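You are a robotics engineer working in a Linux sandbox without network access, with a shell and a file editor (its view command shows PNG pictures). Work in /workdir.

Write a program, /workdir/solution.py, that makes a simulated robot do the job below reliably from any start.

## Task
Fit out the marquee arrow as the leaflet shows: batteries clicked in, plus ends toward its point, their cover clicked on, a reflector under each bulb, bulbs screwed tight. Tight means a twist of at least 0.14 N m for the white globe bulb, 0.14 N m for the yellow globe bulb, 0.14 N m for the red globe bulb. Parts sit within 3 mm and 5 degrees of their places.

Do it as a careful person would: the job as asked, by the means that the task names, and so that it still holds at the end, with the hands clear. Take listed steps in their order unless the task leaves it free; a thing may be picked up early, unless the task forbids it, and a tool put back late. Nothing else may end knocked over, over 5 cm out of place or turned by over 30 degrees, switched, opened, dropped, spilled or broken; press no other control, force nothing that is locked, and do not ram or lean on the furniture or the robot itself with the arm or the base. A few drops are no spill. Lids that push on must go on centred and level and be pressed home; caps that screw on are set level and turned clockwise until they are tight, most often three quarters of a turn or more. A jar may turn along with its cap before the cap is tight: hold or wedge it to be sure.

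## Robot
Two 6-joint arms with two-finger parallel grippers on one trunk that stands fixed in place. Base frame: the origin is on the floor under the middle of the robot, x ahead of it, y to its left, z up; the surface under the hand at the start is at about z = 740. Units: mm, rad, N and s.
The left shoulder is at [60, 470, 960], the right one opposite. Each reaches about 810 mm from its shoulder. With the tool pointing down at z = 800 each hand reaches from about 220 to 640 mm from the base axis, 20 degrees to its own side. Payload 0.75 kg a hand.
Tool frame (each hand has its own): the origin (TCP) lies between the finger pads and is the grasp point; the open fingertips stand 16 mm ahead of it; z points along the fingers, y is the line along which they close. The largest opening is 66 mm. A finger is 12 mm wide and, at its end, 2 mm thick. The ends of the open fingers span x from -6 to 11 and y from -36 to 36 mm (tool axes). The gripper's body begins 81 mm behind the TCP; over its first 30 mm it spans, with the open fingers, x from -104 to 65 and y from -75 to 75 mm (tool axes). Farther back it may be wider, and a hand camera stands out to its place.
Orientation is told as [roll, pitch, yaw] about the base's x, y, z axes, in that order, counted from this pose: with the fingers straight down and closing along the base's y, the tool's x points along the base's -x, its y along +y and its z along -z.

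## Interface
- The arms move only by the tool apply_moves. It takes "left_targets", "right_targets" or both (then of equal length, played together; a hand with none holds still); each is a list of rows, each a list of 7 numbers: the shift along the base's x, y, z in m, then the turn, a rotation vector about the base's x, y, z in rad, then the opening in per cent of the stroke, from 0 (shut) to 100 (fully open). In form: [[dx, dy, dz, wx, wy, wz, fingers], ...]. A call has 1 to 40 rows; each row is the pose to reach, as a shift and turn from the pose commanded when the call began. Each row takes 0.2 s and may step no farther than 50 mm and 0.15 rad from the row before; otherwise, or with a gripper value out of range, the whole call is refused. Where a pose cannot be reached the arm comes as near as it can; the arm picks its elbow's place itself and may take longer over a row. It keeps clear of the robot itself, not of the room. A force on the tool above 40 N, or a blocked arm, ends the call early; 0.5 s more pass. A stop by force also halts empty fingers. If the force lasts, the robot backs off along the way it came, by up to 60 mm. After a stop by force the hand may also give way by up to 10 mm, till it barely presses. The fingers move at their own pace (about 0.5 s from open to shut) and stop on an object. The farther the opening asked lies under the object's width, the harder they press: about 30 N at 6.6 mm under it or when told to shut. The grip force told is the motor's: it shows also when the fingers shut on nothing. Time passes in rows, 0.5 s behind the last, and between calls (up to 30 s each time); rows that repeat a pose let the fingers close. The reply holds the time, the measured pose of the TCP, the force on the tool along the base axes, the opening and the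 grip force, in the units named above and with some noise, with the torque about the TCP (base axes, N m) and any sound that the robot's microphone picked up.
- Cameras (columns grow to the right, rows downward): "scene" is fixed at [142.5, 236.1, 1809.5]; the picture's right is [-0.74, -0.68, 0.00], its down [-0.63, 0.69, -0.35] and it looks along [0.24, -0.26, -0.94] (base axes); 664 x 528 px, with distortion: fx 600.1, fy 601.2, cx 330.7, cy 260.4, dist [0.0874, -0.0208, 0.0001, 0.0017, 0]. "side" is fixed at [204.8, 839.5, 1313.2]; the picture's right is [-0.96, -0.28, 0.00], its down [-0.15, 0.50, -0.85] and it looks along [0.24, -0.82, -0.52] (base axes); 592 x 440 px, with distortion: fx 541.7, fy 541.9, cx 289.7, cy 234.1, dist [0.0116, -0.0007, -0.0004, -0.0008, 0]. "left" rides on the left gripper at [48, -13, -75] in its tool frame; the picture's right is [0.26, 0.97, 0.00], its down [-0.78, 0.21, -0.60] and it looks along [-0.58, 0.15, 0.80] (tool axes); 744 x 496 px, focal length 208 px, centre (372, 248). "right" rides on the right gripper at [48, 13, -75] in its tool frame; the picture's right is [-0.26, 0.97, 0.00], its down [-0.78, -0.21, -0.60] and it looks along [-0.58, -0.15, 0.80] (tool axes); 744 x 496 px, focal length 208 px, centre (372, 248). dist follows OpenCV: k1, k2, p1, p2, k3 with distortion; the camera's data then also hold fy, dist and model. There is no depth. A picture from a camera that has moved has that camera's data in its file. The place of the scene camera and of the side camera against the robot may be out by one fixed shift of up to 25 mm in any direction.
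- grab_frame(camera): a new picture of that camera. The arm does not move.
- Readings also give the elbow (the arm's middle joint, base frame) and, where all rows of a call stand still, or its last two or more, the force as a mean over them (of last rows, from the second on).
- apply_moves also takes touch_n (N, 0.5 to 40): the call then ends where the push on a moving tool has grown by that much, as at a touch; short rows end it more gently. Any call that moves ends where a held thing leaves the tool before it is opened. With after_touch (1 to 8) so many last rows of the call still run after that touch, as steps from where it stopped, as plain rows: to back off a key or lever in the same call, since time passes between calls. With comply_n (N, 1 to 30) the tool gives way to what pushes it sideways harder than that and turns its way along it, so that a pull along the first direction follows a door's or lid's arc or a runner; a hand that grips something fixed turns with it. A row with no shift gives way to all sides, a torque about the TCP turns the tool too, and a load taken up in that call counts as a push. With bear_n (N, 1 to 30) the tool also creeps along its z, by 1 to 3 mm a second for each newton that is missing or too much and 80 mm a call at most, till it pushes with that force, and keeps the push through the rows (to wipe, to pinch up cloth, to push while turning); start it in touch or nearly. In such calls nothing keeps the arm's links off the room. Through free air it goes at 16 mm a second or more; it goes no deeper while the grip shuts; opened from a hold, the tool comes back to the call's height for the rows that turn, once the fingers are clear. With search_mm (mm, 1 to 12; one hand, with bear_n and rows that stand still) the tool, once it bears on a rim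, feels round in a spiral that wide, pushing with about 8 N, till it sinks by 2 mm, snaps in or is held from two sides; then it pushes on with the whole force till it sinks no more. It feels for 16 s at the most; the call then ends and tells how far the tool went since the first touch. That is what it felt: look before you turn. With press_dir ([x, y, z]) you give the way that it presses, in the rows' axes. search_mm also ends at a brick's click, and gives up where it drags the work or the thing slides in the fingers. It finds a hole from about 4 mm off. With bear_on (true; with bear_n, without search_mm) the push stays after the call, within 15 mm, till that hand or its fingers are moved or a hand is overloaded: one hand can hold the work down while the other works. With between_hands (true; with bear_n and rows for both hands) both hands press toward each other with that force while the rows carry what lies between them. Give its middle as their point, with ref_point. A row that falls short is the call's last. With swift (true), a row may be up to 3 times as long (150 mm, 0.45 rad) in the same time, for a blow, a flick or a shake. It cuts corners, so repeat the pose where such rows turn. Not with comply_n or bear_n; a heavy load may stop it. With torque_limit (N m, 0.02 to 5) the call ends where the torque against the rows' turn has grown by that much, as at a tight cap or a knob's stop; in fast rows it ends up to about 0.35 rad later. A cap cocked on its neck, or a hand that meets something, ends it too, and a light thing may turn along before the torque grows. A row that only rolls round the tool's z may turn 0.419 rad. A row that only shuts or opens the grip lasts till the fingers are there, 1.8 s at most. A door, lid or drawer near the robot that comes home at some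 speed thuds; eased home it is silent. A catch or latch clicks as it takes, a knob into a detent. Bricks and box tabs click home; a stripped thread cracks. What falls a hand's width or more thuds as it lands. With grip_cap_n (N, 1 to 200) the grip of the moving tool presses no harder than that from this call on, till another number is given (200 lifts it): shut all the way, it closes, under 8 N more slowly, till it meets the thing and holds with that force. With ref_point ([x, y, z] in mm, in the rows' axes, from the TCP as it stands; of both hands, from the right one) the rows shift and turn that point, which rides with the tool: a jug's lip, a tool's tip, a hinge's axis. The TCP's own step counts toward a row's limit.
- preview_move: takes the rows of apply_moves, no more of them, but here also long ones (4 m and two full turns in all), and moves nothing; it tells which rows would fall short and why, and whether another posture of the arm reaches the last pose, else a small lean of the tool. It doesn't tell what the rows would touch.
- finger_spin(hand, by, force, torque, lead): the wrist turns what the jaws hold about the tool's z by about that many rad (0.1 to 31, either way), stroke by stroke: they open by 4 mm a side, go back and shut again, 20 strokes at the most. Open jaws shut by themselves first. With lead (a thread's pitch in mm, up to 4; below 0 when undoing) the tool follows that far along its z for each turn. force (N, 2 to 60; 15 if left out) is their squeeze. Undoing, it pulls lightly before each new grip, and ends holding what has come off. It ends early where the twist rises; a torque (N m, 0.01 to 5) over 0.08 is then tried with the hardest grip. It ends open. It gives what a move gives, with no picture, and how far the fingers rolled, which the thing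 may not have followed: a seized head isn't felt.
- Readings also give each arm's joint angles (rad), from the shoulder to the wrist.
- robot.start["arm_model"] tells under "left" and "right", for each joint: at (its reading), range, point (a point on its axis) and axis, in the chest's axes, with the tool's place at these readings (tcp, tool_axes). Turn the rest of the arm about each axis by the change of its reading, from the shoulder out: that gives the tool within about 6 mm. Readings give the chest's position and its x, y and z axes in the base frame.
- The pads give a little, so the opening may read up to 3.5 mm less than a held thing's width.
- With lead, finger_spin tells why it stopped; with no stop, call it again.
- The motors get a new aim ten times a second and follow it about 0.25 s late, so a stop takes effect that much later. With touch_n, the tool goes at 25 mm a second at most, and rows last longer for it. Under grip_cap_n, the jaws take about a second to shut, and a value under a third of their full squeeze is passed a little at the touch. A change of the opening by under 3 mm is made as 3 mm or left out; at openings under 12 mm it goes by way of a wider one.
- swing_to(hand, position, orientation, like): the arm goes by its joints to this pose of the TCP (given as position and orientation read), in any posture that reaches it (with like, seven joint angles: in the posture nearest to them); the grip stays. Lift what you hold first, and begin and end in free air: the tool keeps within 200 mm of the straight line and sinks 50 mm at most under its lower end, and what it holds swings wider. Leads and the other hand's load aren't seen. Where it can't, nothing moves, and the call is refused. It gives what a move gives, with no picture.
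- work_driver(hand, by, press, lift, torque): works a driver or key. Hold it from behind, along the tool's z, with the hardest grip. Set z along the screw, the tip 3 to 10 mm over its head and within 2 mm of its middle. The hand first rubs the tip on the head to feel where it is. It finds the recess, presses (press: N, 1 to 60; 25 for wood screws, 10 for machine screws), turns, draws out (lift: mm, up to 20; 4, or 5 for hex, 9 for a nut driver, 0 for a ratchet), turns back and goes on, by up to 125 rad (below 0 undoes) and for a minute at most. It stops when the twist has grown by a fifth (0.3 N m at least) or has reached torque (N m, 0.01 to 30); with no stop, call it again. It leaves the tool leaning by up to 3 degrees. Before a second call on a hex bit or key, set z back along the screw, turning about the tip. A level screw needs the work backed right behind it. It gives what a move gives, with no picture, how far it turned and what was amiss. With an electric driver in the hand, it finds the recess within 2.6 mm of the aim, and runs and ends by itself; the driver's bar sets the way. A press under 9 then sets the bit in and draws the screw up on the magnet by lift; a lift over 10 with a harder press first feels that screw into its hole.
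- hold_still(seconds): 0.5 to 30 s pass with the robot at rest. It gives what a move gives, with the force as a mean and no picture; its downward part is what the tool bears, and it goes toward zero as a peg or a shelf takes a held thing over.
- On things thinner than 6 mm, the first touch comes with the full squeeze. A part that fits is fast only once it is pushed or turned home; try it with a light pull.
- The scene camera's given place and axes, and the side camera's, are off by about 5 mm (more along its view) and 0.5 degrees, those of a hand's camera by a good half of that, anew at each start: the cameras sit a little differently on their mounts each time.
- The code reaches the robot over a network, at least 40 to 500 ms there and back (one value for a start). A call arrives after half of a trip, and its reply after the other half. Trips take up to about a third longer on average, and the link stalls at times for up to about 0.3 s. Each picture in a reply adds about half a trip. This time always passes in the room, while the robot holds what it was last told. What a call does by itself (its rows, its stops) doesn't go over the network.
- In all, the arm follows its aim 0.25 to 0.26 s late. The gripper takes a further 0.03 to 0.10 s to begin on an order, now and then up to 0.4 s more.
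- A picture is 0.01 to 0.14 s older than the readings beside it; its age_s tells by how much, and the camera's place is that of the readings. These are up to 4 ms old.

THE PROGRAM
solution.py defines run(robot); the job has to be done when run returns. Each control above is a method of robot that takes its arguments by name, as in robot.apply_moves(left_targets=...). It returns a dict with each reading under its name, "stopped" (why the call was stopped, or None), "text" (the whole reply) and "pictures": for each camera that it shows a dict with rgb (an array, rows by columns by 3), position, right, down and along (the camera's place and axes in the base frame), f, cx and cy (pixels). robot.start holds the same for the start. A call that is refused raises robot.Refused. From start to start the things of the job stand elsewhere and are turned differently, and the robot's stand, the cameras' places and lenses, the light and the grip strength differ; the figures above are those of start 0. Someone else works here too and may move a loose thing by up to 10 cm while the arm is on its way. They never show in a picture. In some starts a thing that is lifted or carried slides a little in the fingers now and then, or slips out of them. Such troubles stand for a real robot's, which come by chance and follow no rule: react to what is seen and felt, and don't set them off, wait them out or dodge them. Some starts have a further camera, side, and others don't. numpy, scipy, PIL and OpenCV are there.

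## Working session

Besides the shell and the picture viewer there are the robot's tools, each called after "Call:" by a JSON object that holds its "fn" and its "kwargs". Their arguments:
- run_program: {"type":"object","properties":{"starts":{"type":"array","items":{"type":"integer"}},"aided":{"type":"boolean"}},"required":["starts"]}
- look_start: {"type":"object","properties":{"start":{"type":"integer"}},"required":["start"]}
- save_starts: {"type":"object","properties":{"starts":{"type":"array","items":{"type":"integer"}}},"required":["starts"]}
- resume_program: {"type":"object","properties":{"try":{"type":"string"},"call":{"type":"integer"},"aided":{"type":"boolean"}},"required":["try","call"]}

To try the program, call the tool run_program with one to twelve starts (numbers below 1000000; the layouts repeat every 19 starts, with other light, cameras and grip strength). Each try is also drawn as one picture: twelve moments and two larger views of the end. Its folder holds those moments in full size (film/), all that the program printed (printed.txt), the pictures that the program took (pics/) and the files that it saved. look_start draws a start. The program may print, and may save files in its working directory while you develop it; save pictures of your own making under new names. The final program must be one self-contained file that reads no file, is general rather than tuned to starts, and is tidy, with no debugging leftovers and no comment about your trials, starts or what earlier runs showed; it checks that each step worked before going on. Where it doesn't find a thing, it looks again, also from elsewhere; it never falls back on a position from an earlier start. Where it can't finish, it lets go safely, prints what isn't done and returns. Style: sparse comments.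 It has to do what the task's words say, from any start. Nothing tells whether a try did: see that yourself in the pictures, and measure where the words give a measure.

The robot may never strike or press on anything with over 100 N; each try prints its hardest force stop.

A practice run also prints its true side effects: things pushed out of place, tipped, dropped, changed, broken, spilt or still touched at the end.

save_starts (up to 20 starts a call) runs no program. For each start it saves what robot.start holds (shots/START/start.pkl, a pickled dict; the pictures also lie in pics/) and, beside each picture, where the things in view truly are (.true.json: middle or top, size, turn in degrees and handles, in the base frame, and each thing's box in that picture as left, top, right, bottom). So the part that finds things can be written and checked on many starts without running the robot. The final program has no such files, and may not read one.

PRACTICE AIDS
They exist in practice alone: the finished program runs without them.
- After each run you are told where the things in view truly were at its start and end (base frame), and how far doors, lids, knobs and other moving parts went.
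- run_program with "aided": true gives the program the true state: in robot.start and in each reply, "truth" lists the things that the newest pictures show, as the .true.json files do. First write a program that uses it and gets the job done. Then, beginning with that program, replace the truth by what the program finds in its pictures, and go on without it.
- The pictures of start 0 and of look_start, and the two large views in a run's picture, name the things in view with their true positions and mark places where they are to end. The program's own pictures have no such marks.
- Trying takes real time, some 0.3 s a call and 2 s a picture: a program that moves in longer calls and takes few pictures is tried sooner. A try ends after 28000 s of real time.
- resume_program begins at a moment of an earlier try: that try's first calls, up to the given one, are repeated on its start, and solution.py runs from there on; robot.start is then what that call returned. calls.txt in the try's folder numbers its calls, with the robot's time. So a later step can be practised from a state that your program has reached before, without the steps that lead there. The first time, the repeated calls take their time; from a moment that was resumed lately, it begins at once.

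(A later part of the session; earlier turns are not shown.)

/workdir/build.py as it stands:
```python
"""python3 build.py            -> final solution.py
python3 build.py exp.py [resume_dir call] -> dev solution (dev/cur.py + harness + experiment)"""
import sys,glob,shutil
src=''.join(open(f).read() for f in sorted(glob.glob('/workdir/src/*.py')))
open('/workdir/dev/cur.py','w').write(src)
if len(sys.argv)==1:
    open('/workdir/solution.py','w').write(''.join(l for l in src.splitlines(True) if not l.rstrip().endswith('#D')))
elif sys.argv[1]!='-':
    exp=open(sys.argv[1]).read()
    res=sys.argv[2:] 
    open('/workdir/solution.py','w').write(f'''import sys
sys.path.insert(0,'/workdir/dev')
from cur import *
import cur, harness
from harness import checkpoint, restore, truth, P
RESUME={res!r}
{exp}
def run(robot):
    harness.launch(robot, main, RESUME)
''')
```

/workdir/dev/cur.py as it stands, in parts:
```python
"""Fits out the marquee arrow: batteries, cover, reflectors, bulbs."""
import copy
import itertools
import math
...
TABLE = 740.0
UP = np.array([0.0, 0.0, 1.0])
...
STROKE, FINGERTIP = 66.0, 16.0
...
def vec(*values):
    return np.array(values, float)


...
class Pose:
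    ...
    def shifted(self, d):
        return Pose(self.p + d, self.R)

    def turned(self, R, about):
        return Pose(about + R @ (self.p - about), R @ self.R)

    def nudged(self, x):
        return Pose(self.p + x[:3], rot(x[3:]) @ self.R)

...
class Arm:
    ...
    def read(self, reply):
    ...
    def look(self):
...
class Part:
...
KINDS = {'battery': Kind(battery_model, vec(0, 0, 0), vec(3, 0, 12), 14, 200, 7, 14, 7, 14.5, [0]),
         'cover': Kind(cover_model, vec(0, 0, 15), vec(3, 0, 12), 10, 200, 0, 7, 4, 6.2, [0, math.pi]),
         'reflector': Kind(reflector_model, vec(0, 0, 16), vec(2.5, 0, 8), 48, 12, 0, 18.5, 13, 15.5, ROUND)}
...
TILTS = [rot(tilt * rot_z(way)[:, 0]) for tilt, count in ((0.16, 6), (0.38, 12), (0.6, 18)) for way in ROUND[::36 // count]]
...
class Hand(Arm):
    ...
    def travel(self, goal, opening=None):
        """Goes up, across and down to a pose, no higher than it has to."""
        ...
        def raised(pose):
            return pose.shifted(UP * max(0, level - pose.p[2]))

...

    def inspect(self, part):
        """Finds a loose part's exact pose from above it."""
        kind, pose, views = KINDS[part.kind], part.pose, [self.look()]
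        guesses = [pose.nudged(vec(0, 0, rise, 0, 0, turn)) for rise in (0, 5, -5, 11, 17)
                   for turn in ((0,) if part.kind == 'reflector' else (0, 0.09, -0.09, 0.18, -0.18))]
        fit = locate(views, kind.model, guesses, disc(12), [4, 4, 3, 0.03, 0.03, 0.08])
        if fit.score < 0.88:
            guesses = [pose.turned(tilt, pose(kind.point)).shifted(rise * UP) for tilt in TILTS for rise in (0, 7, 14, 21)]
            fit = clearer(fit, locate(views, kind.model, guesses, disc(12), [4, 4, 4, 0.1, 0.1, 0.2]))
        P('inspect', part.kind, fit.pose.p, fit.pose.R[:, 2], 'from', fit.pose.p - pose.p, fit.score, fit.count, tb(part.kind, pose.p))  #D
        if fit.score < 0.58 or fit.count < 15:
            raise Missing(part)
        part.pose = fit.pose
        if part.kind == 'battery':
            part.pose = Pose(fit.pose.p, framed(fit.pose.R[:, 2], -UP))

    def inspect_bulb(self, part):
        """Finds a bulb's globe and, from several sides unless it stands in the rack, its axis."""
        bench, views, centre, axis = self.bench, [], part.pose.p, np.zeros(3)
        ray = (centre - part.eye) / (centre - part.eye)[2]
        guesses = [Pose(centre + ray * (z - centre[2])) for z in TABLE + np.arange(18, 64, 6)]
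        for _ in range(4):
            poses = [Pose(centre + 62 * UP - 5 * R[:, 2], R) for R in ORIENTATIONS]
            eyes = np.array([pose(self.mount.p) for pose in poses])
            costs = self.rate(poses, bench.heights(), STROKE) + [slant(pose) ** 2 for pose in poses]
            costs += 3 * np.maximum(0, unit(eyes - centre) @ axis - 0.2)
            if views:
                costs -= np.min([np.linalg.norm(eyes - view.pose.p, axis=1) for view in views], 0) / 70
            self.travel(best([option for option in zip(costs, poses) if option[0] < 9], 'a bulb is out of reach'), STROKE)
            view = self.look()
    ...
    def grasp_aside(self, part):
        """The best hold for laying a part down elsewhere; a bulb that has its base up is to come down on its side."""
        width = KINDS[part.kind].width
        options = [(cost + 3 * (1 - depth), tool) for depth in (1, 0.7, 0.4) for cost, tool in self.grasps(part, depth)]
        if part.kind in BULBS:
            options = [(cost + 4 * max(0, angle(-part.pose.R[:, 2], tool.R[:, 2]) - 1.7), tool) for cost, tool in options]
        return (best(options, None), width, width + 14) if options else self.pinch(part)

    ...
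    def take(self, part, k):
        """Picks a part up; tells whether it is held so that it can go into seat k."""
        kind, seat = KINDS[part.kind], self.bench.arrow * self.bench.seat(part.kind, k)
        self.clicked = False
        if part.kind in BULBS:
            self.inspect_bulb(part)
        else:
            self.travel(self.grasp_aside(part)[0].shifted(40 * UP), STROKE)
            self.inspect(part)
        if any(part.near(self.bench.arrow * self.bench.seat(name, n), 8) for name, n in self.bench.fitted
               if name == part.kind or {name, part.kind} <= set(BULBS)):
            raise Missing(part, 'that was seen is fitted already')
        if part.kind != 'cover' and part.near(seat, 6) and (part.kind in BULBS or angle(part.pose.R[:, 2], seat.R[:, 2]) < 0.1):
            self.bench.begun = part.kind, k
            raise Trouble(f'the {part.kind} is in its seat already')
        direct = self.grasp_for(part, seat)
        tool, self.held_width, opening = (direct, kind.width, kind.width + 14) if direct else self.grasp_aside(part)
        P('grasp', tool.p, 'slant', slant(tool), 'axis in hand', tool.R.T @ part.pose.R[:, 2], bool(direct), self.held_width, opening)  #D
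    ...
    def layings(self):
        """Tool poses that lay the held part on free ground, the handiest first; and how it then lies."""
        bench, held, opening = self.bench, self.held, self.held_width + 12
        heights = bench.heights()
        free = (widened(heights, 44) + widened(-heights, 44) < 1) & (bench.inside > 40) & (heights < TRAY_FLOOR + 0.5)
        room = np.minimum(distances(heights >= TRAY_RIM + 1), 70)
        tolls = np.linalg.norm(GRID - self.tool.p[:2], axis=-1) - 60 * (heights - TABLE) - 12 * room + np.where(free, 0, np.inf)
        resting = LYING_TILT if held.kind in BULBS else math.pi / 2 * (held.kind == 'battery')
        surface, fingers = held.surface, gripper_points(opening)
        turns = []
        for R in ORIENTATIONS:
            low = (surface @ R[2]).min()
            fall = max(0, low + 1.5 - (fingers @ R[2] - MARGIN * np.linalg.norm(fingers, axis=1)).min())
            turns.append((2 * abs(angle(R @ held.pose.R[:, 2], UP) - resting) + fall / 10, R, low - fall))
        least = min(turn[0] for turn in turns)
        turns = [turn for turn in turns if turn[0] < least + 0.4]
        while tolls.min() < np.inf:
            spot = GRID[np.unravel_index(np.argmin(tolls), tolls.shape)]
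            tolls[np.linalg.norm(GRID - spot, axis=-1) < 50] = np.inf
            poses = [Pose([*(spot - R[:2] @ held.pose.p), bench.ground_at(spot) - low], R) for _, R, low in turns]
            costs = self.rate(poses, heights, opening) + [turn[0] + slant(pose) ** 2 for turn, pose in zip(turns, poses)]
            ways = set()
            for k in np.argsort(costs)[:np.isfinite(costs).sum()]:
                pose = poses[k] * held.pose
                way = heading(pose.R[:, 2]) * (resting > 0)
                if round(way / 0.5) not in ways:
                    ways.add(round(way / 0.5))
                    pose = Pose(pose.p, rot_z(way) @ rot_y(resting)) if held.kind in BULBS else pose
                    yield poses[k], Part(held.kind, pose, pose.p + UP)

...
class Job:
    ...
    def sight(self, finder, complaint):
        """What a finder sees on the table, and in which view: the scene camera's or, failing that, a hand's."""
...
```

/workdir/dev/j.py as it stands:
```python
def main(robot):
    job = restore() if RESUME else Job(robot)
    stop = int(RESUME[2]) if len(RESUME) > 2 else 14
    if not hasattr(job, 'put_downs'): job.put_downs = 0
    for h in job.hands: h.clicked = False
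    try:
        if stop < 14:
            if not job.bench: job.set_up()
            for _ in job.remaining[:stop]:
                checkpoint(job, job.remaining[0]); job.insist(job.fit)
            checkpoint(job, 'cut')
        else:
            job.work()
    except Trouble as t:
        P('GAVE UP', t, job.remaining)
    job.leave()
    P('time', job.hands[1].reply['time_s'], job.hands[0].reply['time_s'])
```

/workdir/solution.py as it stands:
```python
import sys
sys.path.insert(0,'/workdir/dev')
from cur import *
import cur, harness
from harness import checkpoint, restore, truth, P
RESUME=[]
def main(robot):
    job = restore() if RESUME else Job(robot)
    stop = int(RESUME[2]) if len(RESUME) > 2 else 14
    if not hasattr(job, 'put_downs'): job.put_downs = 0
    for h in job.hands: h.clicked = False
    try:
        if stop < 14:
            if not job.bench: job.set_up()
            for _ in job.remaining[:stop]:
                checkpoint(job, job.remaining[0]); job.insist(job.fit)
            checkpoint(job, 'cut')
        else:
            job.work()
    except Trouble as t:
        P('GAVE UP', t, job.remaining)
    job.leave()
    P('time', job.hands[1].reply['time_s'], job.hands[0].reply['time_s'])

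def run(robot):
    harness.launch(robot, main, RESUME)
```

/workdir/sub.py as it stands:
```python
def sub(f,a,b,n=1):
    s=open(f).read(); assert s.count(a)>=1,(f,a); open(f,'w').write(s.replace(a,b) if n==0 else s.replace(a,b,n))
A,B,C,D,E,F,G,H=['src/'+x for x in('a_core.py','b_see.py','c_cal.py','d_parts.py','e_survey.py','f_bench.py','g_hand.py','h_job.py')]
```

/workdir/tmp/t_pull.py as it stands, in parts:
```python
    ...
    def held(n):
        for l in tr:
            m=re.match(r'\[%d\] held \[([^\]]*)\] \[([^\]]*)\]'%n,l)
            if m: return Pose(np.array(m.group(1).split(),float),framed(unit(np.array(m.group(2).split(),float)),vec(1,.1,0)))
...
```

```bash
cd /workdir && cat src/f_bench.py | sed -n 1,150p; sed -n 1,60p src/d_parts.py
```

```text
# --------------------------------------------------------------- the bench

BATTERY_SEAT, COVER_SEAT, BULB_SEAT, THREAD, PITCH = 15.0, 16.0, 48.0, 9.0, 3.0
RACK, IN_RACK = (70, 100, 45), RACK_TOP + 25
MARGIN = 0.06  # room kept under a point of the hand, per mm that it lies from the tool's origin
ALL_WAYS = unit(np.array(list(np.ndindex(3, 3, 3))) - 1.0)
LYING = Pose([0, 0, 0], rot_y(math.pi / 2))
# Balls, as x, y, z and radius in its own frame, that together hold a part.
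BALLS = {'battery': [[0, 0, z, 7.5] for z in range(-20, 21, 5)],
         'reflector': [[r * math.cos(a), r * math.sin(a), z, 5] for a in ROUND[::2] for r, z in ((20, 12), (12, 5))],
         'cover': ([[x, y, 4, 6] for x in range(-28, 29, 7) for y in range(-24, 25, 8)]
                   + [[x, 0, 15, 6] for x in range(-10, 11, 5)]),
         **dict.fromkeys(BULBS, [[0, 0, 0, GLOBE], [0, 0, -19, 9.5], [0, 0, -27, 6.5], [0, 0, -32, 6.5]])}


class Part:
    def __init__(self, kind, pose, eye=None, score=1.0):
        self.kind, self.pose, self.eye, self.score = kind, pose, eye, score

    def near(self, pose, within):
        return norm((self.pose.p - pose.p)[:2]) < within

    def in_line(self, pose, within):
        """Whether that pose lies on the line of sight along which the part was seen."""
        return norm(np.cross(unit(self.pose.p - self.eye), pose.p - self.eye)) < within

    @property
    def surface(self):
        balls = self.balls
        return np.vstack([balls[:, :3] + balls[:, 3:] * way for way in ALL_WAYS])

    @property
    def balls(self):
        balls = np.array(BALLS[self.kind], float)
        return np.c_[self.pose(balls[:, :3]), balls[:, 3]]


class Awkward(Trouble):
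    """The held part has to be laid down and taken anew."""


class Missing(Trouble):
    def __init__(self, part, complaint='is not where it was seen'):
        super().__init__(f'the {part.kind} {complaint}')
        self.part = part


@lru_cache(None)
def gripper_points(opening):
    """Points on the fingers, the gripper's body and the camera, in the tool frame."""
    points = []
    for back in (0, 3, 7, 12, 18, 25, 33, 42, 52, 65, 85):
        for x in np.linspace(max(-1.6 - 0.36 * back, -27), min(8 + 0.2 * back + 0.5 * max(0, back - 50), 27), 3):
            for y in (0.1 * back, min(2.4 + 0.426 * back, 28)):
                points += [[x, side * (opening / 2 + y), FINGERTIP - back] for side in (1, -1)]
    points += [[x, y, -81] for x in np.linspace(-104, 65, 12) for y in np.linspace(-75, 75, 11) if min(abs(x), abs(y)) < 46]
    points += [[x, y, -111] for x in (-108, 70) for y in np.linspace(-45, 45, 7)]
    return np.array(points + [[x, y, -68] for x in (40, 60) for y in (-28, -14, 0, 14, 28)])


def cells(points):
    """Columns and rows of points in the maps."""
    return ((np.asarray(points)[..., :2] - GRID[0, 0]) / PIXEL)[..., ::-1]


def stamp(heights, corners, top, filled=True):
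    layer, polygon = np.zeros_like(heights), [np.int32(cells(corners) * 16)]
    if filled:
        cv2.fillPoly(layer, polygon, top, shift=4)
    else:
        cv2.polylines(layer, polygon, True, top, 2, shift=4)
    np.maximum(heights, layer, out=heights)


def stamp_ball(heights, centre, radius):
    column, row = cells(centre).round().astype(int)
    window = slice(max(row - 12, 0), max(row + 13, 0)), slice(max(column - 12, 0), max(column + 13, 0))
    rise = radius ** 2 - ((GRID[window] - centre[:2]) ** 2).sum(-1)
    heights[window] = np.maximum(heights[window], (centre[2] + np.sqrt(np.abs(rise))) * (rise > 0))


def widened(heights, margin):
    size = 2 * round(margin / PIXEL) + 1
    return cv2.dilate(heights, cv2.getStructuringElement(cv2.MORPH_ELLIPSE, (size, size)))


def distances(mask):
    return np.minimum(cv2.distanceTransform(np.uint8(mask == 0), cv2.DIST_L2, 5), 999) * PIXEL


def headroom(heights, poses, points):
    """For each pose, how far the lowest of the points that ride on it is above what lies under it."""
    world = np.einsum('nij,kj->nki', [pose.R for pose in poses], points) + np.array([pose.p for pose in poses])[:, None]
    return (world[..., 2] - MARGIN * np.linalg.norm(points, axis=1) - sample(heights, cells(world).round())).min(1)


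class Bench:
    """What is known of the table: trays, clutter, the arrow with its fitted parts, and loose parts."""

    def __init__(self, arrow, trays, clutter):
        self.arrow = self.home = arrow
        self.loose, self.fitted, self.begun = [], set(), None
        corners = np.vstack([trays[name](rectangle(*TRAYS[name])) for name in trays] + [arrow(lifted(OUTLINE, 0))])
        self.known = cv2.convexHull(np.float32(corners[:, :2]))[:, 0].astype(float)
        self.inside = np.float32(depth_inside(self.known, GRID))
        clutter = (clutter > 0) & (self.inside < -5)
        self.clutter = np.float32(TABLE + np.minimum(30 + 1.4 * distances(~clutter), 150) * clutter)
        self.set_trays(trays)

    def set_trays(self, trays):
        self.trays, self.ground = trays, self.clutter.copy()
        for name, tray in trays.items():
            stamp(self.ground, tray(rectangle(*TRAYS[name])), TRAY_FLOOR)
            stamp(self.ground, tray(rectangle(*np.subtract(TRAYS[name], 2))), TRAY_RIM, filled=False)
        stamp(self.ground, trays['right'](rectangle(*RACK)), RACK_TOP)

    def racked(self, centre):
        """Whether a globe at that point belongs to a bulb that stands in a hole of the rack."""
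        return box(RACK[0] - 12, RACK[1] - 12, RACK[2])(*self.trays['right'].inv(centre)[:2]) and abs(centre[2] - IN_RACK) < 4

    @staticmethod
    def seat(kind, k):
        """Where a part belongs, in the arrow's frame."""
        if kind == 'battery':
            return LYING.shifted(HOLDER + [0, (0, SLOT_PITCH, -SLOT_PITCH)[k], BATTERY_SEAT])
        if kind == 'cover':
            return Pose(HOLDER + COVER_SEAT * UP)
        return Pose(SOCKETS[k] + UP * (FLOOR if kind == 'reflector' else BULB_SEAT))

    @property
    def filled(self):
        """The seats that have a part in them, home or not."""
        return self.fitted | ({self.begun} - {None})

    def ground_at(self, point):
        return float(sample(self.ground, cells([point]).round())[0])

    def serves(self, states, arm, point, reach):
        """Whether the arm can press down on that point of the arrow, in each of the arrow's states."""
        world = placed(states, point)
        near = np.linalg.norm((world - arm.chain.base.p)[..., :2], axis=-1) < reach
        return (near & (world[..., 0] > PLATE_FRONT + 78) & (sample(self.inside, cells(world)) > 0))[..., 0]

    def overhang(self, states):
        """How far each corner of the arrow lies beyond what is known to be table."""
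        return -sample(self.inside, cells(placed(states, OUTLINE)))

    def at_home(self, states, shift, turn):


# --------------------------------------------------------------- the parts
# Frames: battery, z to its plus end from its middle; bulb, z away from its base from the
# globe's middle; reflector and cover, z up from the foot, the cover's x along its handle.

GLOBE, BULB_LENGTH = 20.0, 38.0
GLOBE_BALL = np.array([[0, 0, 0, GLOBE]])
ROUND = np.linspace(0, 2 * math.pi, 36, endpoint=False)


def flanks(eye, radius, low, high, count, feature):
    """The two straight outlines of a cylinder along z, and the angles that face the eye."""
    facing, half = heading(eye), math.acos(min(1, radius / max(norm(eye[:2]), 1e-6)))
    radials = [rot_z(facing + side * half)[:, 0] for side in (1, -1)]
    lines = [segment(radius * r + low * UP, radius * r + high * UP, r, count, feature) for r in radials]
    return lines, facing + half * np.linspace(-0.75, 0.75, 7)


def battery_model(eye):
    green, facing = flanks(eye, 6.8, -22, 6, 10, 'green')
    white, _ = flanks(eye, 6.9, 11, 21, 4, 'any')
    ends = [arc(z * UP, 6.9, facing, feature, 0, up)
            for z, feature, up in ((8.2, 'green', 1), (-25, 'green', -1), (23.5, 'any', 1))]
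    return merged(green + white + ends)


def reflector_model(eye):
    hole = arc(3 * UP, 10, ROUND[::2], 'sheen', -1)
    at_rim = hole[0] + (eye - hole[0]) * 13 / max(eye[2] - 3, 1)
    seen = np.linalg.norm(at_rim[:, :2], axis=1) < 21.5
    return [arc(16 * UP, 24.1, ROUND, 'metal'), (*(column[seen] for column in hole[:3]), hole[3])]


def seated_reflector_model(eye):
    """Round its socket, a reflector mirrors it and looks dark within its rim."""
    return [arc(16 * UP, 24.1, ROUND, 'sheen'), arc(16 * UP, 22.4, ROUND, 'dark')]


def cover_model(eye):
    parts = []
    for s in (1, -1):
        z = 0 if s * eye[0] > 32.5 else 8.4
        parts += [segment([32.5 * s, -25, z], [32.5 * s, 25, z], [s, 0, 0], 14, 'dark'),
                  segment([-28, 28.3 * s, 8.4], [28, 28.3 * s, 8.4], [0, s, 0], 14, 'any')]
        if s * eye[0] > 23:
            parts.append(segment([15 * s, -4, 19.6], [15 * s, 4, 19.6], [s, 0, 0], 4, 'bright'))
        if s * eye[1] > 13:
            parts.append(segment([-13, 5.1 * s, 19.6], [13, 5.1 * s, 19.6], [0, s, 0], 8, 'bright'))
    return merged(parts)


def globe_model(eye):
    d = norm(eye)
    radius = GLOBE * math.sqrt(max(0.01, 1 - (GLOBE / d) ** 2))
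    places, tangents, outward, feature = arc(UP * GLOBE ** 2 / d, radius, ROUND, 'any')
    R = turn_onto(UP, eye).T
    return [(places @ R, tangents @ R, outward @ R, feature)]
```

```bash
cd /workdir && sed -n 91,400p runs/046_start126/trace.txt | sed 's/\.0\([],]\)/\1/g; s/  */ /g; s/\[ /[/g; s/ \]/]/g' | cut -c1-170 | grep -v "trays\|checkpoint trouble" | head -70
```

```text
[155] checkpoint ('cover', 0)
[157] scene arrow [468.52 44.02 -1.63] 0.978 False had [468.8 43.67 -1.63] TRUE [462, 35, 752] y-94 t0
[157] listed white bulb [450. -337. 784.] 1 TRUE [438, -345, 775] y90 t0
[157] listed reflector [420. 407. 744.] 0.997 TRUE [419, 398, 752] y89 t0
[157] listed reflector [420. 485. 744.] 0.997 TRUE [420, 476, 752] y89 t0
[157] listed reflector [420. 329. 744.] 0.991 TRUE [418, 320, 752] y89 t0
[157] listed cover [362. -298. 744.] 0.966 TRUE [351, -305, 754] y-90 t0
[157] listed white bulb [641. -252. 758.] 0.959 TRUE [636, -259, 755] y15 t69
[157] listed yellow bulb [541. -370. 784.] 0.952 TRUE [528, -379, 775] y90 t0
[157] listed reflector [514. 365. 744.] 0.939 TRUE [514, 355, 752] y89 t0
[157] listed yellow bulb [449. -257. 784.] 0.923 TRUE [438, -265, 775] y90 t0
[157] listed reflector [514. 449. 744.] 0.903 TRUE [515, 439, 752] y89 t0
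[157] listed red bulb [539. -295. 784.] 0.885 TRUE [528, -305, 775] y90 t0
[157] route [[468.52, 44.02, -1.63], [378.52, 4.02, -3.85]]
[157] pull left (array([-1.8 , -45.55, 25.]), 2.0000888986069337e-06) 42 42
[159] arrow [0.08 0.3 -0.29 1.02 -0.75 0.35] 0.945 206
[162] pinch 2.9 [-0.08 1.23 -1.75] TRUE [461, 35, 752] y-94 t0
[163] raise 6 3.77 [5.7 -6.5 -13.3]
[165] slid 6 [2.04 3.35 6.42 0.01 0. 0.01] [-9.1 12.4 -3.8] [0.15 -0.32 0.17] 2.9
[172] scene arrow [379.97 6.46 2.44] 0.97 False had [380.79 7.31 2.44] TRUE [373, -1, 752] y139 t0
[172] listed white bulb [450. -337. 784.] 1 TRUE [438, -345, 775] y90 t0
[172] listed reflector [420. 407. 744.] 0.997 TRUE [419, 398, 752] y89 t0
[172] listed reflector [420. 485. 744.] 0.996 TRUE [420, 476, 752] y89 t0
[172] listed reflector [420. 329. 744.] 0.983 TRUE [418, 320, 752] y89 t0
[172] listed cover [362. -298. 744.] 0.967 TRUE [351, -305, 754] y-90 t0
[172] listed white bulb [641. -252. 758.] 0.961 TRUE [636, -259, 755] y15 t69
[172] listed yellow bulb [541. -370. 784.] 0.952 TRUE [528, -379, 775] y90 t0
[172] listed yellow bulb [449. -257. 784.] 0.928 TRUE [438, -265, 775] y90 t0
[172] listed reflector [514. 365. 744.] 0.925 TRUE [514, 355, 752] y89 t0
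[172] listed reflector [514. 449. 744.] 0.899 TRUE [515, 439, 752] y89 t0
[172] listed red bulb [539. -296. 784.] 0.86 TRUE [528, -305, 775] y90 t0
[174] inspect cover [360.9 -299.3 745.46] [-0. 0. 1.] from [-1.42 -1.27 1.43] 0.817 49 TRUE [351, -305, 754] y-90 t0
[174] grasp [360.79 -294.45 771.86] slant 0.154 axis in hand [0.15 -0. -0.99] True 10 24
[177] near [0.12 0.71 -0.55] 0.76 38
[178] settled [0.77 0.09 0.56]
[179] gripped 10.9 32.8 [1.33 0.47 0.43]
[181] held [1.47 -0.09 27.74] [0.12 0. -0.99] moved [0.14 -1.47 0.43 2.68 2.12 5.89] 0.897 35
[182] stopped: stopped in row 15 (right hand): the held thing left the tool; the commanded pose is now the measured one
[182] TROUBLE stopped in row 15 (right hand): the held thing left the tool; the commanded pose is now the measured one
[185] scene arrow [379.98 6.47 2.44] 0.961 False had [379.97 6.46 2.44] TRUE [373, -1, 752] y139 t0
[185] listed white bulb [450. -337. 784.] 1 TRUE [438, -345, 775] y90 t0
[185] listed reflector [420. 407. 744.] 0.997 TRUE [419, 398, 752] y89 t0
[185] listed reflector [420. 485. 744.] 0.996 TRUE [420, 476, 752] y89 t0
[185] listed reflector [420. 329. 744.] 0.983 TRUE [418, 320, 752] y89 t0
[185] listed white bulb [641. -252. 758.] 0.96 TRUE [636, -259, 755] y15 t69
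[185] listed red bulb [539. -295. 784.] 0.957 TRUE [528, -305, 775] y90 t0
[185] listed yellow bulb [541. -370. 784.] 0.939 TRUE [528, -379, 775] y90 t0
[185] listed yellow bulb [449. -257. 784.] 0.927 TRUE [438, -265, 775] y90 t0
[185] listed reflector [514. 365. 744.] 0.925 TRUE [514, 355, 752] y89 t0
[185] listed reflector [514. 449. 744.] 0.899 TRUE [515, 439, 752] y89 t0
[185] listed cover [491. -89. 740.] 0.794 TRUE [477, -92, 770] y-41 t0
[185] TROUBLE the cover cannot be gripped
[186] scene arrow [379.97 6.47 2.44] 0.961 False had [379.98 6.47 2.44] TRUE [373, -1, 752] y139 t0
[186] listed white bulb [450. -337. 784.] 1 TRUE [438, -345, 775] y90 t0
[186] listed reflector [420. 485. 744.] 0.997 TRUE [420, 476, 752] y89 t0
[186] listed reflector [420. 407. 744.] 0.996 TRUE [419, 398, 752] y89 t0
[186] listed reflector [420. 329. 744.] 0.983 TRUE [418, 320, 752] y89 t0
[186] listed white bulb [641. -252. 758.] 0.961 TRUE [636, -259, 755] y15 t69
[186] listed yellow bulb [541. -370. 784.] 0.951 TRUE [528, -379, 775] y90 t0
[186] listed yellow bulb [449. -257. 784.] 0.929 TRUE [438, -265, 775] y90 t0
[186] listed reflector [514. 365. 744.] 0.926 TRUE [514, 355, 752] y89 t0
[186] listed reflector [514. 449. 744.] 0.899 TRUE [515, 439, 752] y89 t0
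[186] listed red bulb [539. -296. 784.] 0.887 TRUE [528, -305, 775] y90 t0
[186] listed cover [491. -89. 740.] 0.644 TRUE [477, -92, 770] y-41 t0
[187] scene arrow [379.97 6.49 2.44] 0.958 False had [379.97 6.47 2.44] TRUE [373, -1, 752] y139 t0
[187] listed white bulb [450. -337. 784.] 1 TRUE [438, -345, 775] y90 t0
[187] listed reflector [420. 485. 744.] 0.997 TRUE [420, 476, 752] y89 t0
[187] listed reflector [420. 407. 744.] 0.996 TRUE [419, 398, 752] y89 t0
[187] listed reflector [420. 329. 744.] 0.982 TRUE [418, 320, 752] y89 t0
[187] listed white bulb [641. -252. 758.] 0.96 TRUE [636, -259, 755] y15 t69
```

```bash
cd /workdir && sed -n 135,900p runs/046_start126/trace.txt | sed 's/\.0\([],]\)/\1/g; s/  */ /g; s/\[ /[/g; s/ \]/]/g' | cut -c1-170 | grep -v "trays\|checkpoint trouble\|listed [wyr]" | head -90; sed -n 150,200p src/f_bench.py
```

```text
[185] listed cover [491. -89. 740.] 0.794 TRUE [477, -92, 770] y-41 t0
[185] TROUBLE the cover cannot be gripped
[186] scene arrow [379.97 6.47 2.44] 0.961 False had [379.98 6.47 2.44] TRUE [373, -1, 752] y139 t0
[186] listed cover [491. -89. 740.] 0.644 TRUE [477, -92, 770] y-41 t0
[187] scene arrow [379.97 6.49 2.44] 0.958 False had [379.97 6.47 2.44] TRUE [373, -1, 752] y139 t0
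[187] listed cover [491. -89. 740.] 0.644 TRUE [477, -92, 770] y-41 t0
[189] listed cover [491. -89. 740.] 0.644 TRUE [477, -92, 770] y-41 t0
[191] listed cover [491. -89. 740.] 0.644 TRUE [477, -92, 770] y-41 t0
[193] listed cover [489. -118. 740.] 0.708 TRUE [477, -92, 770] y-41 t0
[194] TROUBLE the cover cannot be gripped
[195] scene arrow [379.99 6.44 2.44] 0.961 False had [379.97 6.49 2.44] TRUE [373, -1, 752] y139 t0
[195] listed cover [491. -89. 740.] 0.644 TRUE [477, -92, 770] y-41 t0
[196] scene arrow [379.99 6.45 2.44] 0.961 False had [379.99 6.44 2.44] TRUE [373, -1, 752] y139 t0
[196] listed cover [491. -89. 740.] 0.644 TRUE [477, -92, 770] y-41 t0
[198] listed cover [491. -89. 740.] 0.644 TRUE [477, -92, 770] y-41 t0
[200] listed cover [491. -89. 740.] 0.644 TRUE [477, -92, 770] y-41 t0
[202] listed cover [491. -89. 740.] 0.644 TRUE [477, -92, 770] y-41 t0
[205] listed cover [491. -89. 740.] 0.644 TRUE [477, -92, 770] y-41 t0
[207] listed cover [210. 562. 740.] 0.671 TRUE [477, -92, 770] y-41 t0
[209] scene arrow [379.97 6.47 2.44] 0.958 False had [379.99 6.45 2.44] TRUE [373, -1, 752] y139 t0
[209] listed cover [491. -89. 740.] 0.644 TRUE [477, -92, 770] y-41 t0
[209] route [[379.97, 6.47, 2.44], [379.97, -13.53, 4.01]]
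[209] pull right (array([16.55, 63.9 , 25.]), 2.0000888986069337e-06) 29 29
[211] arrow [-0.22 -0.57 -0.15 0.92 0.4 -0.49] 0.776 173
[215] pinch 2.9 [0.12 0.52 0.34] TRUE [373, -1, 752] y139 t0
[216] raise 6 6.88 [0.5 1.2 -10.1]
[217] slid 6 [3.46 -2.93 10.65 0. -0. -0.01] [-7.3 -8.6 -1.8] [-0.07 0.09 -0.33] 2.9
[223] scene arrow [386.92 -15.64 -2.3] 0.951 False had [384.22 -15.89 -2.29] TRUE [379, -23, 752] y-133 t0
[223] listed cover [484. 83. 740.] 0.966 TRUE [473, 78, 770] y47 t0
[224] scene arrow [386.93 -15.65 -2.3] 0.948 False had [386.92 -15.64 -2.3] TRUE [379, -23, 752] y-133 t0
[224] listed cover [484. 83. 740.] 0.966 TRUE [473, 78, 770] y47 t0
[224] route [[386.93, -15.65, -2.3], [376.93, 4.35, -3.87]]
[224] pull right (array([-7.8 , 45.55, 25.]), 2.0000888986069337e-06) 29 29
[226] arrow [-0.13 -0.39 -0.15 -0.03 -0.14 -5.01] 0.802 170
[232] pinch 2.9 [-0.09 0.09 -0.43] TRUE [379, -23, 752] y-133 t0
[233] raise 6 2.86 [2.1 3.8 -11.8]
[234] slid 6 [-1. 1.37 4.28 0. 0. 0.01] [-1.8 -4.1 -2.8] [-0.15 0.04 0.1] 5.4
[240] scene arrow [375.17 9.31 2.42] 0.953 False had [375.65 5.94 2.42] TRUE [368, 2, 752] y138 t0
[240] listed cover [484. -88. 740.] 0.651 TRUE [471, -90, 770] y-42 t0
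[240] TROUBLE the cover cannot be gripped
[241] scene arrow [375.19 9.3 2.42] 0.958 False had [375.17 9.31 2.42] TRUE [368, 2, 752] y138 t0
[241] listed cover [485. -87. 740.] 0.494 TRUE [471, -90, 770] y-42 t0
[242] scene arrow [375.21 9.27 2.42] 0.966 False had [375.19 9.3 2.42] TRUE [368, 2, 752] y138 t0
[242] listed cover [485. -89. 740.] 0.501 TRUE [471, -90, 770] y-42 t0
[244] listed cover [218. -469. 740.] 0.513 TRUE [471, -90, 770] y-42 t0
[246] listed cover [474. -83. 740.] 0.522 TRUE [471, -90, 770] y-42 t0
[248] listed cover [483. -116. 740.] 0.609 TRUE [471, -90, 770] y-42 t0
[251] listed cover [483. -116. 740.] 0.609 TRUE [471, -90, 770] y-42 t0
[253] listed cover [208. 562. 740.] 0.664 TRUE [471, -90, 770] y-42 t0
[255] scene arrow [375.2 9.28 2.42] 0.958 False had [375.21 9.27 2.42] TRUE [368, 2, 752] y138 t0
[255] listed cover [485. -89. 740.] 0.501 TRUE [471, -90, 770] y-42 t0
[255] route [[375.2, 9.28, 2.42], [385.2, -0.72, 3.86], [375.2, -10.72, 3.99]]
[255] pull left (array([-20.51, -45.55, 25.]), 2.0000888986069337e-06) 29 29
[257] arrow [0.59 0.42 -0.4 0.34 -0.34 0.57] 0.685 126
[260] pinch 2.9 [-0.34 0.79 -0.45] TRUE [368, 2, 752] y138 t0
[261] raise 6 1.9 [1.7 -2.3 -11.3]
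[262] raise 8 3.52 [1.3 -2.6 -12.1]
[263] slid 8 [-3.16 0.18 3.48 0. 0. -0.] [-0.6 2.1 -7.5] [0.18 0.19 -0.11] 2.9
[269] scene arrow [369.9 -10.35 -2.29] 0.936 False had [371.73 -10.52 -2.29] TRUE [362, -18, 752] y-132 t0
[269] listed cover [466. 89. 740.] 0.975 TRUE [455, 85, 770] y48 t0
[270] scene arrow [369.94 -10.36 -2.29] 0.948 False had [369.9 -10.35 -2.29] TRUE [362, -18, 752] y-132 t0
[270] listed cover [466. 89. 740.] 0.975 TRUE [455, 85, 770] y48 t0
[270] route [[369.94, -10.36, -2.29], [389.94, -0.36, -3.73], [379.94, -0.36, -3.86]]
[270] pull right (array([-7.8 , 45.55, 25.]), 2.0000888986069337e-06) 29 29
[272] arrow [-0.15 -0.28 0.1 0.38 0.83 -4.02] 0.762 160
[276] pinch 2.9 [-0.61 -0.04 -0.89] TRUE [362, -17, 752] y-132 t0
[277] raise 6 2.39 [-0.5 0.1 -11.4]
[278] slid 6 [-5.28 -0.64 2.32 -0.01 0.01 0.01] [8.4 11.2 -10.7] [-0.32 0.07 0.26] 2.9
[284] scene arrow [373.18 0.45 2.44] 0.961 False had [373.94 -0.83 2.43] TRUE [366, -7, 752] y139 t0
[284] listed cover [485. -95. 740.] 0.487 TRUE [470, -97, 770] y-41 t0
[285] scene arrow [373.19 0.46 2.44] 0.966 False had [373.18 0.45 2.44] TRUE [366, -7, 752] y139 t0
[285] listed cover [485. -95. 740.] 0.494 TRUE [470, -97, 770] y-41 t0
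[287] listed cover [218. -475. 740.] 0.548 TRUE [470, -97, 770] y-41 t0
[289] listed cover [218. -475. 740.] 0.548 TRUE [470, -97, 770] y-41 t0
[291] listed cover [481. -124. 740.] 0.554 TRUE [470, -97, 770] y-41 t0
[294] listed cover [481. -124. 740.] 0.554 TRUE [470, -97, 770] y-41 t0
[296] listed cover [197. 567. 740.] 0.767 TRUE [470, -97, 770] y-41 t0
[298] scene arrow [373.18 0.49 2.44] 0.956 False had [373.19 0.46 2.44] TRUE [366, -7, 752] y139 t0
[298] listed cover [485. -95. 740.] 0.494 TRUE [470, -97, 770] y-41 t0
[298] route [[373.18, 0.49, 2.44], [383.18, -9.51, 3.88], [373.18, -19.51, 4.01]]
[298] pull right (array([16.55, 63.9 , 25.]), 2.0000888986069337e-06) 29 29
[300] arrow [-0.2 -0.43 -0.17 0.97 0.14 -0.33] 0.741 166
[304] pinch 2.9 [0.36 1.16 -0.24] TRUE [366, -6, 752] y139 t0
[305] raise 6 5.38 [0.5 0.4 -9.9]
[306] slid 6 [1.43 -4.06 8.56 -0. 0. -0.03] [8.8 10.8 -7.7] [-0.01 0.12 -0.53] 2.9
[312] scene arrow [377.88 -23.16 -2.33] 0.951 False had [376.05 -22.66 -2.3] TRUE [370, -30, 752] y-135 t0
[312] listed cover [478. 72. 740.] 0.95 TRUE [467, 68, 770] y45 t0
[313] scene arrow [377.88 -23.15 -2.33] 0.946 False had [377.88 -23.16 -2.33] TRUE [370, -30, 752] y-135 t0
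[313] listed cover [478. 72. 740.] 0.943 TRUE [467, 68, 770] y45 t0
[313] route [[377.88, -23.15, -2.33], [387.88, 6.85, -3.9]]
    def at_home(self, states, shift, turn):
        change = states - state_of(self.home)
        return (np.linalg.norm(change[..., :2], axis=-1) < shift) & (np.abs(wrap(change[..., 2])) < turn)

    def heights(self, without=None, arrow=True, walls=True):
        heights, outline = self.ground.copy(), self.arrow(lifted(OUTLINE, 0))
        parts = [part for part in self.loose if arrow or depth_inside(outline, part.pose.p) < -12]
        if arrow:
            stamp(heights, outline, ARROW_FOOT + FLOOR)
            stamp(heights, outline, ARROW_FOOT + WALL_TOP * walls, filled=False)
            for half, middle, top in ((29, 0, 8), (8, -21, 22), (8, 21, 22)):
                stamp(heights, self.arrow(rectangle(half, 28.5, HOLDER[0] + middle)), ARROW_FOOT + top)
            for socket in SOCKETS:
                stamp(heights, self.arrow(arc(socket, SOCKET_RADIUS, ROUND, None)[0]), ARROW_FOOT + SOCKET_TOP)
            parts += [Part(kind, self.arrow * self.seat(kind, k)) for kind, k in self.fitted]
        for part in parts:
            if part is not without:
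                for ball in part.balls:
                    stamp_ball(heights, ball[:3], ball[3])
        return heights


# -------------------------------------------------------- moving the arrow

RIM = np.vstack([segment(a, b, out, int(norm(b - a) / 12) + 2, None)[0] for a, b, _, out in walls()])
WEIGHT_CENTRE, SAFE_OVERHANG, MOST_OVERHANG = vec(-10, 0, 0), 70, 125


def state_of(arrow):
    return vec(*arrow.p[:2], arrow.yaw)


def placed(states, points):
    """Where points of the arrow lie in each state."""
    x, y, yaw = np.moveaxis(np.asarray(states)[..., None], -2, 0)
    c, s, (u, v) = np.cos(yaw), np.sin(yaw), np.atleast_2d(points).T[:2]
    return lifted(np.stack([x + c * u - s * v, y + s * u + c * v], -1), TABLE)


def drag_load(before, after):
    """Force and moment about its origin that slide the arrow, per unit of friction, in its own frame."""
    feet = lifted(OUTLINE, 0)
    ways = unit((before.inv * after)(feet) - feet)
    return ways.mean(0), np.cross(feet, ways).mean(0)[2]


class Routes:
    """The ways along which the arrow can slide over the table from where it is. A state is x, y, yaw."""

    STEP = vec(10, 10, math.radians(7.5))
    LEVER = vec(1, 1, 160)
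```

```bash
cd /workdir && cat > tmp/e21.py <<'E'
from sub import *
sub(F,'''    def in_line(self, pose, within):''','''    def raised(self, rise):
        """The pose that the part has if it lies so much higher on the line of sight."""
        ray = self.pose.p - self.eye
        return self.pose.shifted(ray * rise / ray[2])

    def in_line(self, pose, within):''')
sub(G,'''    def inspect(self, part):
        """Finds a loose part's exact pose from above it."""
        kind, pose, views = KINDS[part.kind], part.pose, [self.look()]
        guesses = [pose.nudged(vec(0, 0, rise, 0, 0, turn)) for rise in (0, 5, -5, 11, 17)
''','''    def lookout(self, part):
        """Tool pose for a look at a loose part. One that seems to lie in other things lies on them."""
        for _ in range(3):
            with contextlib.suppress(Missing):
                return self.grasp_aside(part)[0].shifted(40 * UP)
            part.pose = part.raised(8)
        return self.grasp_aside(part)[0].shifted(40 * UP)

    def inspect(self, part):
        """Finds a loose part's exact pose from above it."""
        self.travel(self.lookout(part), STROKE)
        kind, pose, views = KINDS[part.kind], part.pose, [self.look()]
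        guesses = [part.raised(rise).nudged(vec(0, 0, 0, 0, 0, turn)) for rise in (0, 5, -5, 11, 17, 23)
''')
sub(G,'''            guesses = [pose.turned(tilt, pose(kind.point)).shifted(rise * UP) for tilt in TILTS for rise in (0, 7, 14, 21)]
''','''            guesses = [guess.turned(tilt, guess(kind.point)) for guess in map(part.raised, (0, 7, 14, 21)) for tilt in TILTS]
''')
sub(G,'''        ray = (centre - part.eye) / (centre - part.eye)[2]
        guesses = [Pose(centre + ray * (z - centre[2])) for z in TABLE + np.arange(18, 64, 6)]
''','''        guesses = [Pose(part.raised(z - centre[2]).p) for z in TABLE + np.arange(18, 64, 6)]
''')
sub(G,'''            self.travel(self.grasp_aside(part)[0].shifted(40 * UP), STROKE)
            self.inspect(part)
''','''            self.inspect(part)
''')
sub(A,'''import copy
''','''import contextlib
import copy
''')
E
python3 -c "import sys; sys.path.insert(0,'/workdir'); exec(open('tmp/e21.py').read())" && python3 build.py dev/j.py 046_start126 182 1 && cat dev/harness.py | head -80
```

```text
import pickle,cv2,numpy as np,time,traceback,io,os,glob,sys,shutil
np.set_printoptions(linewidth=200,suppress=True,precision=2)
H=None
def P(*a):
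    if not isinstance(H,Proxy): return
    s=' '.join(('%.3g'%x if abs(x)<100 else '%.1f'%x) if isinstance(x,float) else str(x) for x in a)
    with open('trace.txt','a') as f: f.write('[%d] %s\n'%(H.n,s))
def pack(r):
    r=dict(r)
    if r.get('pictures'):
        r['pictures']={c:dict(p,rgb=cv2.imencode('.png',np.ascontiguousarray(p['rgb']),[cv2.IMWRITE_PNG_COMPRESSION,1])[1].tobytes()) for c,p in r['pictures'].items()}
    return r
def unpack(r):
    r=dict(r)
    if r.get('pictures'):
        r['pictures']={c:dict(p,rgb=cv2.imdecode(np.frombuffer(p['rgb'],np.uint8),1)) for c,p in r['pictures'].items()}
    return r
class Proxy:
    def __init__(s,robot,n=0):
        s.real=robot;s.start=robot.start;s.Refused=robot.Refused;s.n=n;s.truth=robot.start.get('truth')
        s.f=open('log.pkl','wb');s.put(dict(n=n,name='start',kw={},r=pack(robot.start)))
    def put(s,e): pickle.dump(e,s.f);s.f.flush()
    def __getattr__(s,name):
        if name.startswith('__'): raise AttributeError(name)
        def call(**kw):
            r=getattr(s.real,name)(**kw);s.n+=1
            if r.get('truth') is not None: s.truth=r['truth']
            s.put(dict(n=s.n,name=name,kw=kw,r=pack(r)))
            if r.get('stopped'): P('stopped:',r['stopped'])
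            for line in r.get('text','').split('\n'):
                if line and not line.startswith(('left','right','chest','time_s','stops so far')) and name!='grab_frame' and not (r.get('stopped') and r['stopped'] in line): P('  >',line[:260])
            return r
        return call
def truth(name=''):
    T=H.truth['things'] if isinstance(H.truth,dict) else H.truth
    return [t for t in T if name in t['name']]
def tb(name,near=None):
    if H is None or not getattr(H,'truth',None): return ''
    T=truth({'white bulb':'white g','yellow bulb':'yellow g','red bulb':'red g','white':'white g','yellow':'yellow g','red':'red g','battery':'green b','reflector':'silver'}.get(name,name))
    if near is not None: T=sorted(T,key=lambda t:np.linalg.norm(np.array(t['centre'][:2])-near[:2]))[:1]
    return 'TRUE '+' | '.join('%s y%g t%g'%(t['centre'],t['yaw'],t['tilt']) for t in T)
class Pk(pickle.Pickler):
    def persistent_id(s,o): return 'robot' if isinstance(o,Proxy) else None
class Un(pickle.Unpickler):
    def persistent_load(s,i): return H
def checkpoint(obj,label=''):
    if not isinstance(H,Proxy): return
    os.makedirs('ck',exist_ok=True)
    with open('ck/%d.pkl'%H.n,'wb') as f: Pk(f).dump(obj)
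    P('checkpoint',label)
def restore(path=None):
    return Un(open(path or H.resume,'rb')).load()
def launch(robot,main,resume):
    global H
    H=Proxy(robot,int(resume[1]) if resume else 0)
    H.__dict__['resume']='/workdir/runs/%s/ck/%s.pkl'%tuple(resume[:2]) if resume else None
    shutil.copy('/workdir/dev/cur.py','cur.py.txt')
    t=time.time()
    try: main(H)
    except Exception:
        P(traceback.format_exc());print(traceback.format_exc()[-1500:])
    P('end; real %.0f s cpu %.0f s'%(time.time()-t,time.process_time()))
def load(run):
    L=[]
    with open('/workdir/runs/%s/log.pkl'%run,'rb') as f:
        while True:
            try: L.append(pickle.load(f))
            except EOFError: break
    return {e['n']:e for e in L}
```

```bash
cd /workdir && cat > tmp/e22.py <<'E'
from sub import *
sub(G,'''Part(held.kind, pose, pose.p + UP)''','''Part(held.kind, pose, pose.p + 1000 * UP)''')
E
python3 -c "import sys; sys.path.insert(0,'/workdir'); exec(open('tmp/e22.py').read())" && python3 build.py dev/j.py 046_start126 185 2; grep -c . solution.py
```

```text
25
```

Call:
{"fn": "resume_program", "kwargs": {"try": "046_start126", "call": 185, "aided": true}}

```text
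start 126: the program ran to its end; ended at 447 s after 50 calls; force stops 0; side effects: none; picture: runs/047_start126/film.png
truly, at the start (base frame, mm): red marquee arrow middle [462.0, 35.0, 752.0], turned -94.0 degrees; silver reflector middle [421.0, 476.0, 752.0], turned 89.0 degrees; silver reflector middle [419.0, 398.0, 752.0], turned 89.0 degrees; silver reflector middle [418.0, 320.0, 752.0], turned 89.0 degrees; silver reflector middle [515.0, 439.0, 752.0], turned 89.0 degrees; silver reflector middle [514.0, 355.0, 752.0], turned 89.0 degrees; green battery middle [335.0, 469.0, 751.0], turned -91.0 degrees; green battery middle [334.0, 399.0, 751.0], turned 89.0 degrees; green battery middle [333.0, 329.0, 751.0], turned -91.0 degrees; battery cover middle [351.0, -305.0, 754.0], turned -90.0 degrees; white globe bulb middle [438.0, -345.0, 775.0], turned 90.0 degrees; white globe bulb middle [636.0, -259.0, 755.0], turned 15.0 degrees; yellow globe bulb middle [528.0, -379.0, 775.0], turned 90.0 degrees; yellow globe bulb middle [438.0, -265.0, 775.0], turned 90.0 degrees; red globe bulb middle [528.0, -305.0, 775.0], turned 90.0 degrees; bulb tray middle [438.0, -305.0, 749.0], turned -90.0 degrees
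truly, at the end (base frame, mm): red marquee arrow middle [373.0, -1.0, 752.0], turned 139.0 degrees; silver reflector middle [424.0, -45.0, 753.0], turned -111.0 degrees; silver reflector middle [419.0, 398.0, 752.0], turned 89.0 degrees; silver reflector middle [418.0, 320.0, 752.0], turned 89.0 degrees; silver reflector middle [515.0, 439.0, 752.0], turned 89.0 degrees; silver reflector middle [514.0, 355.0, 752.0], turned 89.0 degrees; green battery middle [477.0, -92.0, 756.0], turned 138.0 degrees; green battery middle [465.0, -105.0, 756.0], turned 138.0 degrees; green battery middle [489.0, -78.0, 756.0], turned 138.0 degrees; battery cover middle [477.0, -92.0, 769.0], turned -41.0 degrees; white globe bulb middle [438.0, -345.0, 775.0], turned 90.0 degrees; white globe bulb middle [636.0, -259.0, 755.0], turned 15.0 degrees; yellow globe bulb middle [528.0, -379.0, 775.0], turned 90.0 degrees; yellow globe bulb middle [438.0, -265.0, 775.0], turned 90.0 degrees; red globe bulb middle [528.0, -305.0, 775.0], turned 90.0 degrees; reflector tray middle [444.0, 398.0, 746.0], turned -91.0 degrees
```

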